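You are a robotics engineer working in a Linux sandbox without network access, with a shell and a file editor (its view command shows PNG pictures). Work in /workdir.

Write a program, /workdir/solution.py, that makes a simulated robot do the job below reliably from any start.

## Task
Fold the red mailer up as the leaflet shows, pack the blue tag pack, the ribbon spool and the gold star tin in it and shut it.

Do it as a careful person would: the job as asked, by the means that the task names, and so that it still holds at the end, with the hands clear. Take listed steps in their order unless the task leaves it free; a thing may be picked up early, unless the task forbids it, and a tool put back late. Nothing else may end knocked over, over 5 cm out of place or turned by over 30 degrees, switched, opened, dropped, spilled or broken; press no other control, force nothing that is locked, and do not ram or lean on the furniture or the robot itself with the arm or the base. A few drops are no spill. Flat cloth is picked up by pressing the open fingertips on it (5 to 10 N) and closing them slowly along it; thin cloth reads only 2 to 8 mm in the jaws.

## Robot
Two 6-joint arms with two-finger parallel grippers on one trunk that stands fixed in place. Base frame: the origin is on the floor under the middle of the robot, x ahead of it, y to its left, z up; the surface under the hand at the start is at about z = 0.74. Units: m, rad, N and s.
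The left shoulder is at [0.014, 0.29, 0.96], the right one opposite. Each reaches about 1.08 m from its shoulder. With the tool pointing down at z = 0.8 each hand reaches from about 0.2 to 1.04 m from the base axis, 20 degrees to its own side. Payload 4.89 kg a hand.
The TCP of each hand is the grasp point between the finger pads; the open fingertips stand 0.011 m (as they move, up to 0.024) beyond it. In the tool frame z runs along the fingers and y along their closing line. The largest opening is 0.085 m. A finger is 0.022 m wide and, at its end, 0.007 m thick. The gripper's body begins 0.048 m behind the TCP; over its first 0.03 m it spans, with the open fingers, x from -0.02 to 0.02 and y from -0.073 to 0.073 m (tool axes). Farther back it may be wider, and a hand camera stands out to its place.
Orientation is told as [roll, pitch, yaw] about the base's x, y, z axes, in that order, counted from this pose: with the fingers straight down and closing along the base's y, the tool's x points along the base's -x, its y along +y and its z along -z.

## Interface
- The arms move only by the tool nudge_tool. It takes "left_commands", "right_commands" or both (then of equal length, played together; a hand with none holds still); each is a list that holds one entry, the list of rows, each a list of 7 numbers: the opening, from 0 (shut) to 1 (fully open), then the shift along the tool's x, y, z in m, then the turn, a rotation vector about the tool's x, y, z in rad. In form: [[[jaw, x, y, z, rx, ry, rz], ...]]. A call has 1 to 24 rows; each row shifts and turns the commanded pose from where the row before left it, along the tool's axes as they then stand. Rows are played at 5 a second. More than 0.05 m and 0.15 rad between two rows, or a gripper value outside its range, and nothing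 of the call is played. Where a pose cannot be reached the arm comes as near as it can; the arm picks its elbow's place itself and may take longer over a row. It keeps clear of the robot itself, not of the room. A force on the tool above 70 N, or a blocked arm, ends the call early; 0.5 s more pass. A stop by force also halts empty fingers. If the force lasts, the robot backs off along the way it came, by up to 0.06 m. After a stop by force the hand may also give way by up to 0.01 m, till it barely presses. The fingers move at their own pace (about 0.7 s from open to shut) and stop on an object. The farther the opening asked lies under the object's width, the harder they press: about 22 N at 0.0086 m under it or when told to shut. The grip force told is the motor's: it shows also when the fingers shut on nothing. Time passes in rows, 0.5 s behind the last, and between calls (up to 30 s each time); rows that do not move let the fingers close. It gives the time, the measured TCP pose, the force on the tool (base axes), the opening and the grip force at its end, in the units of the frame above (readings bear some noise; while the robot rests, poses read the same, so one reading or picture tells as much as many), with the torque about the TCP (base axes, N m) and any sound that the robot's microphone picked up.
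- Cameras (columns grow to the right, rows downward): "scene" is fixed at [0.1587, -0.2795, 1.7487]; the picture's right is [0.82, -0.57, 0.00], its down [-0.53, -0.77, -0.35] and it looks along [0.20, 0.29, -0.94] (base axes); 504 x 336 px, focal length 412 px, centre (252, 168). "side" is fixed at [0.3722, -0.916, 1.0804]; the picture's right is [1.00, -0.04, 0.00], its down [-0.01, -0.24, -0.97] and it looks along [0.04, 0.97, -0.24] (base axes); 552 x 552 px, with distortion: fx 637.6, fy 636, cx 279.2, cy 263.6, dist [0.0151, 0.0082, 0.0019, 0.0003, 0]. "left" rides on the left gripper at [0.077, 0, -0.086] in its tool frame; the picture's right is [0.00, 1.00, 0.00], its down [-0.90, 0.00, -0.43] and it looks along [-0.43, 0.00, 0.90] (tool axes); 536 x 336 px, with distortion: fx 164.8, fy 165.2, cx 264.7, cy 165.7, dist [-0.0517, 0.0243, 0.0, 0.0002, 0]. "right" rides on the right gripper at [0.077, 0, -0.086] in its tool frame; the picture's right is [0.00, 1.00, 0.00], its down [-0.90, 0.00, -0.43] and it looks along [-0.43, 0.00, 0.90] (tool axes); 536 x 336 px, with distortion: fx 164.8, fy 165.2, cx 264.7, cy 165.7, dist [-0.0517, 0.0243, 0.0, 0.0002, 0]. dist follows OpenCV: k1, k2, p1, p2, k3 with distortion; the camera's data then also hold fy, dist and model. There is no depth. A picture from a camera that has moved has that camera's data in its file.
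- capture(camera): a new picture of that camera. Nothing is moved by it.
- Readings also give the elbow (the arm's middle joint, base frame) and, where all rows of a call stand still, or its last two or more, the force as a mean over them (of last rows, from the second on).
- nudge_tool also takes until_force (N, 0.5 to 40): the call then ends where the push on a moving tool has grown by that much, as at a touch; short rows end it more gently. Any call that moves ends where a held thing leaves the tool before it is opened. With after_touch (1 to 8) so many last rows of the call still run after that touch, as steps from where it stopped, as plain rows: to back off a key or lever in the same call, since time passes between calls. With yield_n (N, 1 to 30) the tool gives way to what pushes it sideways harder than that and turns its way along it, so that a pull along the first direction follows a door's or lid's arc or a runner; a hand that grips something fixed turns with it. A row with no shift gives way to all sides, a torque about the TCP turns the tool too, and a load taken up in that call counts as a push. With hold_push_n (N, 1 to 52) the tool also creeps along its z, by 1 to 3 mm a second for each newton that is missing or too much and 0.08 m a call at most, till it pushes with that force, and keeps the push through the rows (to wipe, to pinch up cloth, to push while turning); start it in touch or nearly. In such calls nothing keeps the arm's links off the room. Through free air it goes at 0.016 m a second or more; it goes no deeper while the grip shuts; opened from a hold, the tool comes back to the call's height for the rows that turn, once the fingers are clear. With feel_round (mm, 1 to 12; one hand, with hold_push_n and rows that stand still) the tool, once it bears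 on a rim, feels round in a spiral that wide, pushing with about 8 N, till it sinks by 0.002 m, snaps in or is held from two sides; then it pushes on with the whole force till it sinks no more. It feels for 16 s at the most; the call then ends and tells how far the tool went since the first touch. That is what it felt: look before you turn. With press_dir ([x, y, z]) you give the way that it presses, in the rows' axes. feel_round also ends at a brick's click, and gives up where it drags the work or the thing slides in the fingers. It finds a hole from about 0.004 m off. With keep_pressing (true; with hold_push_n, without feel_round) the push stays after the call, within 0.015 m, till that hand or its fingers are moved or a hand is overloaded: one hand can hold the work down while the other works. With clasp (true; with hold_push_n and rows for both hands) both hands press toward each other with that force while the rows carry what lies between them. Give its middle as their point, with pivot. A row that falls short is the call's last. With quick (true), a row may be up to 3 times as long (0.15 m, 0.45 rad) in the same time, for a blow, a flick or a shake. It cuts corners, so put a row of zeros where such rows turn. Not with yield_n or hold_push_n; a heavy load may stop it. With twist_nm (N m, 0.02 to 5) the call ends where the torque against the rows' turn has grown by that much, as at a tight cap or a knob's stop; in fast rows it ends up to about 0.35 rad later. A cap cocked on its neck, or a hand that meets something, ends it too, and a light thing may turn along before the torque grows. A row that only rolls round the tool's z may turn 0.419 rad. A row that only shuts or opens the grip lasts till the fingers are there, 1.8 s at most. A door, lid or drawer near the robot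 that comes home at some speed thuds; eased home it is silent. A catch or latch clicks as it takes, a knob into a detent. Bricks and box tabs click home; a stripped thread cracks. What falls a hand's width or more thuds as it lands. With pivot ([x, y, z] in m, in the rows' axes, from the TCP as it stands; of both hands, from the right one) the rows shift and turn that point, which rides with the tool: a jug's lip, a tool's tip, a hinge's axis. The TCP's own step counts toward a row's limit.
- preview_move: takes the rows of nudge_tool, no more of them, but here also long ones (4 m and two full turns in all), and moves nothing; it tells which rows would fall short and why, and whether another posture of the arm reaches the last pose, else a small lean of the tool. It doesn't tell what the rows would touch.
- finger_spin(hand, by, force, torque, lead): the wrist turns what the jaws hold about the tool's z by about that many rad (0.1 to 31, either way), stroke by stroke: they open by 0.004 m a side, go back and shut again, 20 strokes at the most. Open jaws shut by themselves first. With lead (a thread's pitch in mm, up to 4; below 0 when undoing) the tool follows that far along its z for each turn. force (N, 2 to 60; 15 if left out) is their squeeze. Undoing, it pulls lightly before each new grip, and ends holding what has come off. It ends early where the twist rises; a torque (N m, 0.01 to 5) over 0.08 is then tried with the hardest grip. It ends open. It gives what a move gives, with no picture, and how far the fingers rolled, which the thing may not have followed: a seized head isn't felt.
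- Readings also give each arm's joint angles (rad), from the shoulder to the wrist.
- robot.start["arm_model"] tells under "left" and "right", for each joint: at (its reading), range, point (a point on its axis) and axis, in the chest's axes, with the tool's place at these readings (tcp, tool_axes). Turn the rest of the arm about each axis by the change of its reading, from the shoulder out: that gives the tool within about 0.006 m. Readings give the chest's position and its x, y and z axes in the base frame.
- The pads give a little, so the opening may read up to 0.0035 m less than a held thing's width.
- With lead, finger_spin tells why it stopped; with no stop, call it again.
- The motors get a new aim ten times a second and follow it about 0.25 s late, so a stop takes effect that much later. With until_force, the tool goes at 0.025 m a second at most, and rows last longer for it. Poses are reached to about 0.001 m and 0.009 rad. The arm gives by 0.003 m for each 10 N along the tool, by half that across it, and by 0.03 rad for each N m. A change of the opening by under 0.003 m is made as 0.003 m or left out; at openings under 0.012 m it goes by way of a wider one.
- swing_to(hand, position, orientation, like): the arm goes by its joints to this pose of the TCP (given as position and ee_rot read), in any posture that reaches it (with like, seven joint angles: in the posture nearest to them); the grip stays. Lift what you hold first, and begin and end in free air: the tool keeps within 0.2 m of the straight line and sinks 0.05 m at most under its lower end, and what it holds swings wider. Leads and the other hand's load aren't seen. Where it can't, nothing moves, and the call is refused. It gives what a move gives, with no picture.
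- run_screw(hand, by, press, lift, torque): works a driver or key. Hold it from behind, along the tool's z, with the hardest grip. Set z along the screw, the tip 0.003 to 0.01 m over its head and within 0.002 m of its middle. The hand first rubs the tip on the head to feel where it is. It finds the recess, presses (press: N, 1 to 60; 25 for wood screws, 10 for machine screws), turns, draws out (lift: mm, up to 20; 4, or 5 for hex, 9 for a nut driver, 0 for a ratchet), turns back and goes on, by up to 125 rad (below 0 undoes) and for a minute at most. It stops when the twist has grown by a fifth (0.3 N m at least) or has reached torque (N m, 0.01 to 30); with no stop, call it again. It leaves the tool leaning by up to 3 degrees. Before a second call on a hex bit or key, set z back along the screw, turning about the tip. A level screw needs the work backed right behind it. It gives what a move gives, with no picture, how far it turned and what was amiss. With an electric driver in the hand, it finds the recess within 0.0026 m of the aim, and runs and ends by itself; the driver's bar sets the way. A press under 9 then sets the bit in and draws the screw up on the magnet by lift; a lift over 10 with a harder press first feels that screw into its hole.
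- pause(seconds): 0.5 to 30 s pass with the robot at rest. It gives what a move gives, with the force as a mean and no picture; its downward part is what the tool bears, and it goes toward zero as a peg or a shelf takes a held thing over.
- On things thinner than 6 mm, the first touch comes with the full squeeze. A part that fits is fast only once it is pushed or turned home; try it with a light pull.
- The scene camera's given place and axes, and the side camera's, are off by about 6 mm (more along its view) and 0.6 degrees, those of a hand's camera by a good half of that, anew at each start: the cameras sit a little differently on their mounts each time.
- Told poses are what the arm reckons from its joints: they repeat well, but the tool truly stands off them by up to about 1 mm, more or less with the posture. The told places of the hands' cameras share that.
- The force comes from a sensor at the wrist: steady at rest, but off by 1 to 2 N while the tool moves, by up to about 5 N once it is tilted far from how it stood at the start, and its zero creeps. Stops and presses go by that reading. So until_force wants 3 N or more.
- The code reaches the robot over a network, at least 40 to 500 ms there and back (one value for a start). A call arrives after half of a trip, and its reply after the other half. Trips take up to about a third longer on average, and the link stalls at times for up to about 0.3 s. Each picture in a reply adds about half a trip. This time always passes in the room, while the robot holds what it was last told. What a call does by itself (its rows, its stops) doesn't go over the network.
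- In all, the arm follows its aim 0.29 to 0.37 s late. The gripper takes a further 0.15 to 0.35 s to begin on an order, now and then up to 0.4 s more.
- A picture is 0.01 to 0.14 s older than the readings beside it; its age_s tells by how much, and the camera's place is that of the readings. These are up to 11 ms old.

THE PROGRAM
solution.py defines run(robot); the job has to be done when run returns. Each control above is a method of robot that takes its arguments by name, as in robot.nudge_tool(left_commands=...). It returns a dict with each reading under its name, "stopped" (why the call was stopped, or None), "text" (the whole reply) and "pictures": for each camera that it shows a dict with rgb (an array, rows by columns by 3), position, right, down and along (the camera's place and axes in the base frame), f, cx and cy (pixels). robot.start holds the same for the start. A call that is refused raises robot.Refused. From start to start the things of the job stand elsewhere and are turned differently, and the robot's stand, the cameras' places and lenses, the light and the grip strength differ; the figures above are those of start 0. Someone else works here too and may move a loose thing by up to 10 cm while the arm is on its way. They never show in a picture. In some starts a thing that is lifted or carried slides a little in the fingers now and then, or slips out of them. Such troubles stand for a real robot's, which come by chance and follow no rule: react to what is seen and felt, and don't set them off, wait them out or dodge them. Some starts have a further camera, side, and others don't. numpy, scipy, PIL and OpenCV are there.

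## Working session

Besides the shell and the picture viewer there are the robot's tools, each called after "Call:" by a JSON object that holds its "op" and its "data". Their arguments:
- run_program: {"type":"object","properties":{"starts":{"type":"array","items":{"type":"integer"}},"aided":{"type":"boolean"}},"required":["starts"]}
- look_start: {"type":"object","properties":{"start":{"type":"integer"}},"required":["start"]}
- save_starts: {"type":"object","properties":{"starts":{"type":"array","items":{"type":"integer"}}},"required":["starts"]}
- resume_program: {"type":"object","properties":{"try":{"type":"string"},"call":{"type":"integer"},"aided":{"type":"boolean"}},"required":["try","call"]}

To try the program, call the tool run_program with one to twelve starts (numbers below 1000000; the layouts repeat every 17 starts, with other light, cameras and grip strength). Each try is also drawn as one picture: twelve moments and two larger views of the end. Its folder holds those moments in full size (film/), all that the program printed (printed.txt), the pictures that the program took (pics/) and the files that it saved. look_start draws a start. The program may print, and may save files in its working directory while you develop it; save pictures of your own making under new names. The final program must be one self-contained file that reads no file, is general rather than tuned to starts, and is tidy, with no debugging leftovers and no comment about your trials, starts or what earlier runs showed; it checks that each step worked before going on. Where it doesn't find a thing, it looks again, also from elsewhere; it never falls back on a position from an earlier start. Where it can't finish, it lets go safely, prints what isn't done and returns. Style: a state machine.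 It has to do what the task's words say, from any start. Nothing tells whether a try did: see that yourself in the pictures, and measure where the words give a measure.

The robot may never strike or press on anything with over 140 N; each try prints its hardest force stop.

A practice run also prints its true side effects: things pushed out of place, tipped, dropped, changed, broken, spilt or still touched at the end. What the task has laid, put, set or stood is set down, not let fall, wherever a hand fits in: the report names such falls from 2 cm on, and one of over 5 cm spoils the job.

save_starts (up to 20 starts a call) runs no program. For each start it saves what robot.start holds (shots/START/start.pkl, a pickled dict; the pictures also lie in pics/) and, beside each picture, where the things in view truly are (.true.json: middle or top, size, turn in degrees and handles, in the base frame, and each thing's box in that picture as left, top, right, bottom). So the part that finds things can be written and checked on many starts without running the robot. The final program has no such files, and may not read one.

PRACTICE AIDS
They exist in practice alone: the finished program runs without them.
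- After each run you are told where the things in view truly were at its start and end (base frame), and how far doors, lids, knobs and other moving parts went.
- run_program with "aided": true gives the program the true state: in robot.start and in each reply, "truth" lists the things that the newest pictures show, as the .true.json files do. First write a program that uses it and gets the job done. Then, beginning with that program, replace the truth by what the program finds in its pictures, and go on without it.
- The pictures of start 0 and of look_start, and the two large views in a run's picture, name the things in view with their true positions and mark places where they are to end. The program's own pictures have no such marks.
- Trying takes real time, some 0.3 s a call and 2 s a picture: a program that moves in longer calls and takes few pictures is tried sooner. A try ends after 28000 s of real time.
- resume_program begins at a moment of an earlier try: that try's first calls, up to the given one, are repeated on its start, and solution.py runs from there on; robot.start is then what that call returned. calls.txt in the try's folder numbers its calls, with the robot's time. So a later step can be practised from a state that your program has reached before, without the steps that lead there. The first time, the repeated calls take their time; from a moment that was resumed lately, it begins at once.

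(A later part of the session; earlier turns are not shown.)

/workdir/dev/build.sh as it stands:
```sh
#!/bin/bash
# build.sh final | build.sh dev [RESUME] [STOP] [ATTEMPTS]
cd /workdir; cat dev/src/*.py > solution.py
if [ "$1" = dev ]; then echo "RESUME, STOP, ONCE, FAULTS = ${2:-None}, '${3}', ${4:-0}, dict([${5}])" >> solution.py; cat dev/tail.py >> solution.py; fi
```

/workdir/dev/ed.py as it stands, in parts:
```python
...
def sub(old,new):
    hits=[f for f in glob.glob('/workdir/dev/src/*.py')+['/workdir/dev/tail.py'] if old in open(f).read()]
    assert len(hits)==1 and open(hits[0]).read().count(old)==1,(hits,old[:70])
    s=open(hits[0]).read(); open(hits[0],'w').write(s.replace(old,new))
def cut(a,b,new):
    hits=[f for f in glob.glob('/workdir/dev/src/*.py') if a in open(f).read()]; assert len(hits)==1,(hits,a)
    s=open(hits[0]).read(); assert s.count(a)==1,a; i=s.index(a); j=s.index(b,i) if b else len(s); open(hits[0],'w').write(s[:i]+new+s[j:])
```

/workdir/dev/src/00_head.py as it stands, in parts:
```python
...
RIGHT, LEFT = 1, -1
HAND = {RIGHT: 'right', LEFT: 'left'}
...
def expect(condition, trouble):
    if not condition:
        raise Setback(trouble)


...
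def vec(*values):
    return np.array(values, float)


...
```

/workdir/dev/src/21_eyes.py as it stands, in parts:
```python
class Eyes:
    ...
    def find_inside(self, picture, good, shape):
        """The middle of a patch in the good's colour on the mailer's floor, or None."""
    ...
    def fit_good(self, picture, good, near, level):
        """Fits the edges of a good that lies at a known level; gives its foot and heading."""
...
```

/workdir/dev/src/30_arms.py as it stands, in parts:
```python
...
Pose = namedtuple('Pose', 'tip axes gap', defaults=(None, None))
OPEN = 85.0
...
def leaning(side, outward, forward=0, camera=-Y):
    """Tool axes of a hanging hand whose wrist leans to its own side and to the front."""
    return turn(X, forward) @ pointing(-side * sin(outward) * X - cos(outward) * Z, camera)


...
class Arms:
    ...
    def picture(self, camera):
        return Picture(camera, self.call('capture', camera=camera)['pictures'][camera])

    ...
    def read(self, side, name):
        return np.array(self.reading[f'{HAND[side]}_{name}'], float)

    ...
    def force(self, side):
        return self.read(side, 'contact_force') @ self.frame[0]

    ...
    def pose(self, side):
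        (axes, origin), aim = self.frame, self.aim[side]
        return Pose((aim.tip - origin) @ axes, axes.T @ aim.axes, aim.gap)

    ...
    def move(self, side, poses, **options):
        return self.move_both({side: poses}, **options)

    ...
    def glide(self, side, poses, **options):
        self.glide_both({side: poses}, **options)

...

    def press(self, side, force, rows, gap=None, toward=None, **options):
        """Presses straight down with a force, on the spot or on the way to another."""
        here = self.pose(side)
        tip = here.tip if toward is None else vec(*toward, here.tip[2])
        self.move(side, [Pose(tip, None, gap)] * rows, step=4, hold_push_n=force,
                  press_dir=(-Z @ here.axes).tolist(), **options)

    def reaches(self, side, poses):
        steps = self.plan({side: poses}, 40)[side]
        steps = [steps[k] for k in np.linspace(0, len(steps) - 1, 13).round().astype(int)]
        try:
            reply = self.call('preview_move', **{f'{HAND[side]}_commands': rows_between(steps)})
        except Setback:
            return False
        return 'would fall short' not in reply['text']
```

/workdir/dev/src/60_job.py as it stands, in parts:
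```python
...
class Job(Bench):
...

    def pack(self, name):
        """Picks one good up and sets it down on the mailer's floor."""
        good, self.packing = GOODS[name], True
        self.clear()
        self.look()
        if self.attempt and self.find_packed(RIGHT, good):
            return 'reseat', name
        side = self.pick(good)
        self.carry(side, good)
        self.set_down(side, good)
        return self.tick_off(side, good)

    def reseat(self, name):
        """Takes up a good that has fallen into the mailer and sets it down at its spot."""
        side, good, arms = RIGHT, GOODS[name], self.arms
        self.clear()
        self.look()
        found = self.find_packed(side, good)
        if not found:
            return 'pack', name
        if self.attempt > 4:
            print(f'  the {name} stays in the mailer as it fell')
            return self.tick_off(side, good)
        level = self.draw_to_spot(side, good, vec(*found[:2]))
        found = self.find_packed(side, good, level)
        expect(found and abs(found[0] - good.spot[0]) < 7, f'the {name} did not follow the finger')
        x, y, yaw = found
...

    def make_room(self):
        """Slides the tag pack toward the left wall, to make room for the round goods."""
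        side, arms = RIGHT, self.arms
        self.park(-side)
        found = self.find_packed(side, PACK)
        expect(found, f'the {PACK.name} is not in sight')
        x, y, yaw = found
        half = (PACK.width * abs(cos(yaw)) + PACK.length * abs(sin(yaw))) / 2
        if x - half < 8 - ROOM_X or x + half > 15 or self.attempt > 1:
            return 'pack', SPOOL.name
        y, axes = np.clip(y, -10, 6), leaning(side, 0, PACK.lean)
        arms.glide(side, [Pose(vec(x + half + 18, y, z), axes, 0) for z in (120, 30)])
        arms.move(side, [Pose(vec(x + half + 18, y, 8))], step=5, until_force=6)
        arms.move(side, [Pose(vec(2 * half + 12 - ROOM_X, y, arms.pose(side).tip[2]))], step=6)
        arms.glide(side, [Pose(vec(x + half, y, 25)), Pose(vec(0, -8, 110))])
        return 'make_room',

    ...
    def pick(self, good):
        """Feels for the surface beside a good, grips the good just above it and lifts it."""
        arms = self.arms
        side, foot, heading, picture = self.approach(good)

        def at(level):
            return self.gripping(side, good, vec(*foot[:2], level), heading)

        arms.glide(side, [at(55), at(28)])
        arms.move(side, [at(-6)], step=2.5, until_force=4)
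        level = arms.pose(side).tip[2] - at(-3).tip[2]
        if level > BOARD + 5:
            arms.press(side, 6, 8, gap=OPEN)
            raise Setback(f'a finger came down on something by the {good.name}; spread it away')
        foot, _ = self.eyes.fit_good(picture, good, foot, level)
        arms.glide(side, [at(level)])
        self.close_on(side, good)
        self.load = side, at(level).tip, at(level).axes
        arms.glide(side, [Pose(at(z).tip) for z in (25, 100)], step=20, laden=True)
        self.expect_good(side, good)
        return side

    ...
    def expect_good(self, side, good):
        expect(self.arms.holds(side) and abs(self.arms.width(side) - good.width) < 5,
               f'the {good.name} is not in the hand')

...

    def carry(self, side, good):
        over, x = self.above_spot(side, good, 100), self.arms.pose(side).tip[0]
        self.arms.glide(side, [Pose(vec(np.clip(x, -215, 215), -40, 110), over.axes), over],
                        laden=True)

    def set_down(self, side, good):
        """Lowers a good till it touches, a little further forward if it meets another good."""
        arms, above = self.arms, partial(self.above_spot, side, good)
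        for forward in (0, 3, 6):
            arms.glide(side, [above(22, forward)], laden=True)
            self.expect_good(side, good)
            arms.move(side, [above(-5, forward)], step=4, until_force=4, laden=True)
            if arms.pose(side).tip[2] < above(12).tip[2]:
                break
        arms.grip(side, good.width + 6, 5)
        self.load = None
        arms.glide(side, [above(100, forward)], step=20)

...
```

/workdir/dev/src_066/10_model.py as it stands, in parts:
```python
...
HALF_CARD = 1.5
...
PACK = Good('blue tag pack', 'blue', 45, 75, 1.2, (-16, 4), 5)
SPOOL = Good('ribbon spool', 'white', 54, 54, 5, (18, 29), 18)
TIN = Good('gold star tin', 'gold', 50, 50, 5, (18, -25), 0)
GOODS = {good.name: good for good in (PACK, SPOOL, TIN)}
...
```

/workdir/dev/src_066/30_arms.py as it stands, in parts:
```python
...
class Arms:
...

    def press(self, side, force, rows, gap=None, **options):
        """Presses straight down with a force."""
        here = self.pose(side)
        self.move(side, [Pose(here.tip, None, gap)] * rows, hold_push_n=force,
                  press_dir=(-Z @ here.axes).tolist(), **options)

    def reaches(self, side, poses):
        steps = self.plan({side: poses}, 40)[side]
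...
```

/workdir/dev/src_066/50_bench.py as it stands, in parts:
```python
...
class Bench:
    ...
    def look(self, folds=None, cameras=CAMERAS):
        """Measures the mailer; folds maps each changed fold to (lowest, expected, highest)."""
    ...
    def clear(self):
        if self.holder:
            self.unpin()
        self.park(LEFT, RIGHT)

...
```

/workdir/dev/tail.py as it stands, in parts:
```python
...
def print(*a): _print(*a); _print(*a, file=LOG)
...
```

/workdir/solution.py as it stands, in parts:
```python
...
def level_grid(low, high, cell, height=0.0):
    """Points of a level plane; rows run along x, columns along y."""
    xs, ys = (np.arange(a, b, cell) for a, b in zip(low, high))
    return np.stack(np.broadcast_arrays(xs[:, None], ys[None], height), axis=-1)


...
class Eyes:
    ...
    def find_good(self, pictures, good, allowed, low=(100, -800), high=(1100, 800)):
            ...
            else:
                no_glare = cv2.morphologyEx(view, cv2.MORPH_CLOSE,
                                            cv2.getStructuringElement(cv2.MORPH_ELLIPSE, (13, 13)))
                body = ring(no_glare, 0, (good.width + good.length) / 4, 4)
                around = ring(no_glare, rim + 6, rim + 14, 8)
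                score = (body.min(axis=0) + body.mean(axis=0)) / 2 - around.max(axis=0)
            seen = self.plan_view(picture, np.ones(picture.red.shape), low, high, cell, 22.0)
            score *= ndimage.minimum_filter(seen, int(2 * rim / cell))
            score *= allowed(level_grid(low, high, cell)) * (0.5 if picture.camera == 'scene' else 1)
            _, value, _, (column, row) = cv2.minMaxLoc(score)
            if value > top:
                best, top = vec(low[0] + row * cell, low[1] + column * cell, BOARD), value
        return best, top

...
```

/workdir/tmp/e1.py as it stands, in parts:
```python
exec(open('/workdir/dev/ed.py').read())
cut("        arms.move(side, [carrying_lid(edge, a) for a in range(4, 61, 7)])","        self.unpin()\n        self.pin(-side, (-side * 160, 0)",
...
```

```bash
cd /workdir && rm -rf dev/src_069 && cp -r dev/src dev/src_069 && python3 - <<'EOF'
exec(open('/workdir/dev/ed.py').read())
cut("    def pack(self, name):", "    def make_room(self):", '''    def pack(self, name):
        """Picks one good up and sets it down on the mailer's floor."""
        good, side, self.packing = GOODS[name], RIGHT, True
        self.clear()
        self.look()
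        if self.attempt and self.find_packed(side, good):
            print(f'  the {name} has come to lie in the mailer and stays there')
        else:
            side = self.pick(good)
            self.set_down(side, good)
        found = self.find_packed(side, good)
        expect(found, f'the {name} is not in the mailer')
        self.packed[name] = found
        return {PACK: ('make_room',), SPOOL: ('pack', TIN.name), TIN: ('fold_wing', LEFT)}[good]

    def find_packed(self, side, good):
        """Looks into the mailer; gives the good's place and turn there, or None."""
        self.arms.glide(side, [Pose(vec(0, -20, 135), leaning(side, 0), OPEN)])
        (axes, origin), picture = self.arms.frame, self.arms.picture(HAND[side])
        near = self.eyes.find_inside(picture, good, self.shape)
        if near is None:
            return None
        foot, yaw = self.eyes.fit_good(picture, good, near, 2 * HALF_CARD)
        return *((foot - origin) @ axes)[:2], yaw - self.shape['yaw']

''')
cut("    def carry(self, side, good):", "            self.expect_good(side, good)\n            arms.move(side, [above(-5", '''    def set_down(self, side, good):
        """Takes a good over the wall and lowers it till it touches, a little further forward
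        if it meets another good."""
        arms, above = self.arms, partial(self.above_spot, side, good)
        x, over = np.clip(arms.pose(side).tip[0], -215, 215), above(100)
        way_in = [Pose(vec(x, -40, 110), over.axes), over]
        for way, forward in ((way_in, 0), ([], 3), ([], 6)):
            arms.glide(side, [*way, above(22, forward)], laden=True)
''')
cut("    def press(self, side, force, rows, gap=None, toward=None", "    def reaches(", '''    def press(self, side, force, rows, gap=None, **options):
        """Presses straight down with a force."""
        here = self.pose(side)
        self.move(side, [Pose(here.tip, None, gap)] * rows, hold_push_n=force,
                  press_dir=(-Z @ here.axes).tolist(), **options)

''')
EOF
cat dev/ed.py; diff -r dev/src_066 dev/src | grep -c '^[<>]'; grep -n -A22 "def set_down" dev/src/60_job.py; grep -n -B2 -A8 "def press" dev/src/30_arms.py dev/src_066/30_arms.py | cut -d- -f3- ; awk 'length>100{print FILENAME": "FNR": "length}' dev/src/*.py
```

```text
import glob
def sub(old,new):
    hits=[f for f in glob.glob('/workdir/dev/src/*.py')+['/workdir/dev/tail.py'] if old in open(f).read()]
    assert len(hits)==1 and open(hits[0]).read().count(old)==1,(hits,old[:70])
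    s=open(hits[0]).read(); open(hits[0],'w').write(s.replace(old,new))
def cut(a,b,new):
    hits=[f for f in glob.glob('/workdir/dev/src/*.py') if a in open(f).read()]; assert len(hits)==1,(hits,a)
    s=open(hits[0]).read(); assert s.count(a)==1,a; i=s.index(a); j=s.index(b,i) if b else len(s); open(hits[0],'w').write(s[:i]+new+s[j:])
98
502:    def set_down(self, side, good):
503-        """Takes a good over the wall and lowers it till it touches, a little further forward
504-        if it meets another good."""
505-        arms, above = self.arms, partial(self.above_spot, side, good)
506-        x, over = np.clip(arms.pose(side).tip[0], -215, 215), above(100)
507-        way_in = [Pose(vec(x, -40, 110), over.axes), over]
508-        for way, forward in ((way_in, 0), ([], 3), ([], 6)):
509-            arms.glide(side, [*way, above(22, forward)], laden=True)
510-            self.expect_good(side, good)
511-            arms.move(side, [above(-5, forward)], step=4, until_force=4, laden=True)
512-            if arms.pose(side).tip[2] < above(12).tip[2]:
513-                break
514-        arms.grip(side, good.width + 6, 5)
515-        self.load = None
516-        arms.glide(side, [above(100, forward)], step=20)
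517-
518-    def fold_wing(self, side):
519-        """Folds a wing of the lid nearly flat, so that it springs back to square."""
520-        arms, wing = self.arms, part(side, 'wing')
521-        self.hold(-side, 'astride')
522-        arms.glide(side, [Pose(vec(side * 162, 95, 200), leaning(side, 38)),
523-                          poking_wing(side, 0, 14)])
524-        arms.move(side, [poking_wing(side, a)
        self.move(side, [self.pose(side)._replace(gap=gap)] * rows)

dev/src/30_arms.py:150:    def press(self, side, force, rows, gap=None, **options):
        """Presses straight down with a force."""
        here = self.pose(side)
        self.move(side, [Pose(here.tip, None, gap)] * rows, hold_push_n=force,
                  press_dir=(-Z @ here.axes).tolist(), **options)

    def reaches(self, side, poses):
        steps = self.plan({side: poses}, 40)[side]
        steps = [steps[k] for k in np.linspace(0, len(steps) - 1, 13).round().astype(int)]

        self.move(side, [self.pose(side)._replace(gap=gap)] * rows)

dev/src_066/30_arms.py:150:    def press(self, side, force, rows, gap=None, **options):
        """Presses straight down with a force."""
        here = self.pose(side)
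        self.move(side, [Pose(here.tip, None, gap)] * rows, hold_push_n=force,
                  press_dir=(-Z @ here.axes).tolist(), **options)

    def reaches(self, side, poses):
        steps = self.plan({side: poses}, 40)[side]
        steps = [steps[k] for k in np.linspace(0, len(steps) - 1, 13).round().astype(int)]
dev/src/21_eyes.py: 173: 101
```

```bash
cd /workdir && python3 - <<'EOF'
exec(open('/workdir/dev/ed.py').read())
sub("""            score *= allowed(level_grid(low, high, cell)) * (0.5 if picture.camera == 'scene' else 1)
""","""            score *= allowed(level_grid(low, high, cell)) / (2 if picture.camera == 'scene' else 1)
""")
EOF
awk 'length>100{print FILENAME": "FNR": "length}' dev/src/*.py
dev/build.sh final && python3 - <<'EOF'
import ast,re
src=open('/workdir/solution.py').read(); t=ast.parse(src)
names=[n.name for n in ast.walk(t) if isinstance(n,(ast.FunctionDef,ast.ClassDef))]
names+=[x.id for n in t.body if isinstance(n,ast.Assign) for tg in n.targets for x in ast.walk(tg) if isinstance(x,ast.Name)]
print('once:',[n for n in names if len(re.findall(r'\b'+n+r'\b',src))<2])
for f in ast.walk(t):
    if isinstance(f,ast.FunctionDef):
        st={x.id for x in ast.walk(f) if isinstance(x,ast.Name) and isinstance(x.ctx,ast.Store)}|{a.arg for a in f.args.args}
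        ld={x.id for x in ast.walk(f) if isinstance(x,ast.Name) and isinstance(x.ctx,ast.Load)}
        u=st-ld-{'_','self'}
        if u: print(f.name,u)
import builtins
defined=set(dir(builtins))|{x.id for x in ast.walk(t) if isinstance(x,ast.Name) and isinstance(x.ctx,ast.Store)}|set(names)|{a.arg for f in ast.walk(t) if isinstance(f,ast.arguments) for a in f.args+f.kwonlyargs+[q for q in (f.vararg,f.kwarg) if q]}|{(a.asname or a.name) for n in ast.walk(t) if isinstance(n,(ast.Import,ast.ImportFrom)) for a in n.names}|{h.name for h in ast.walk(t) if isinstance(h,ast.ExceptHandler)}
print('undefined:',{x.id for x in ast.walk(t) if isinstance(x,ast.Name)}-defined)
attrs={x.attr for x in ast.walk(t) if isinstance(x,ast.Attribute) and isinstance(x.value,ast.Name) and x.value.id=='self' and isinstance(x.ctx,ast.Load)}
sets={x.attr for x in ast.walk(t) if isinstance(x,ast.Attribute) and isinstance(x.ctx,ast.Store)}|set(names)|{x.id for x in ast.walk(t) if isinstance(x,ast.Name) and isinstance(x.ctx,ast.Store)}
print('attr undefined:',attrs-sets)
EOF
dev/build.sh dev None '' 0 ''
```

```text
once: []
undefined: set()
attr undefined: set()
```

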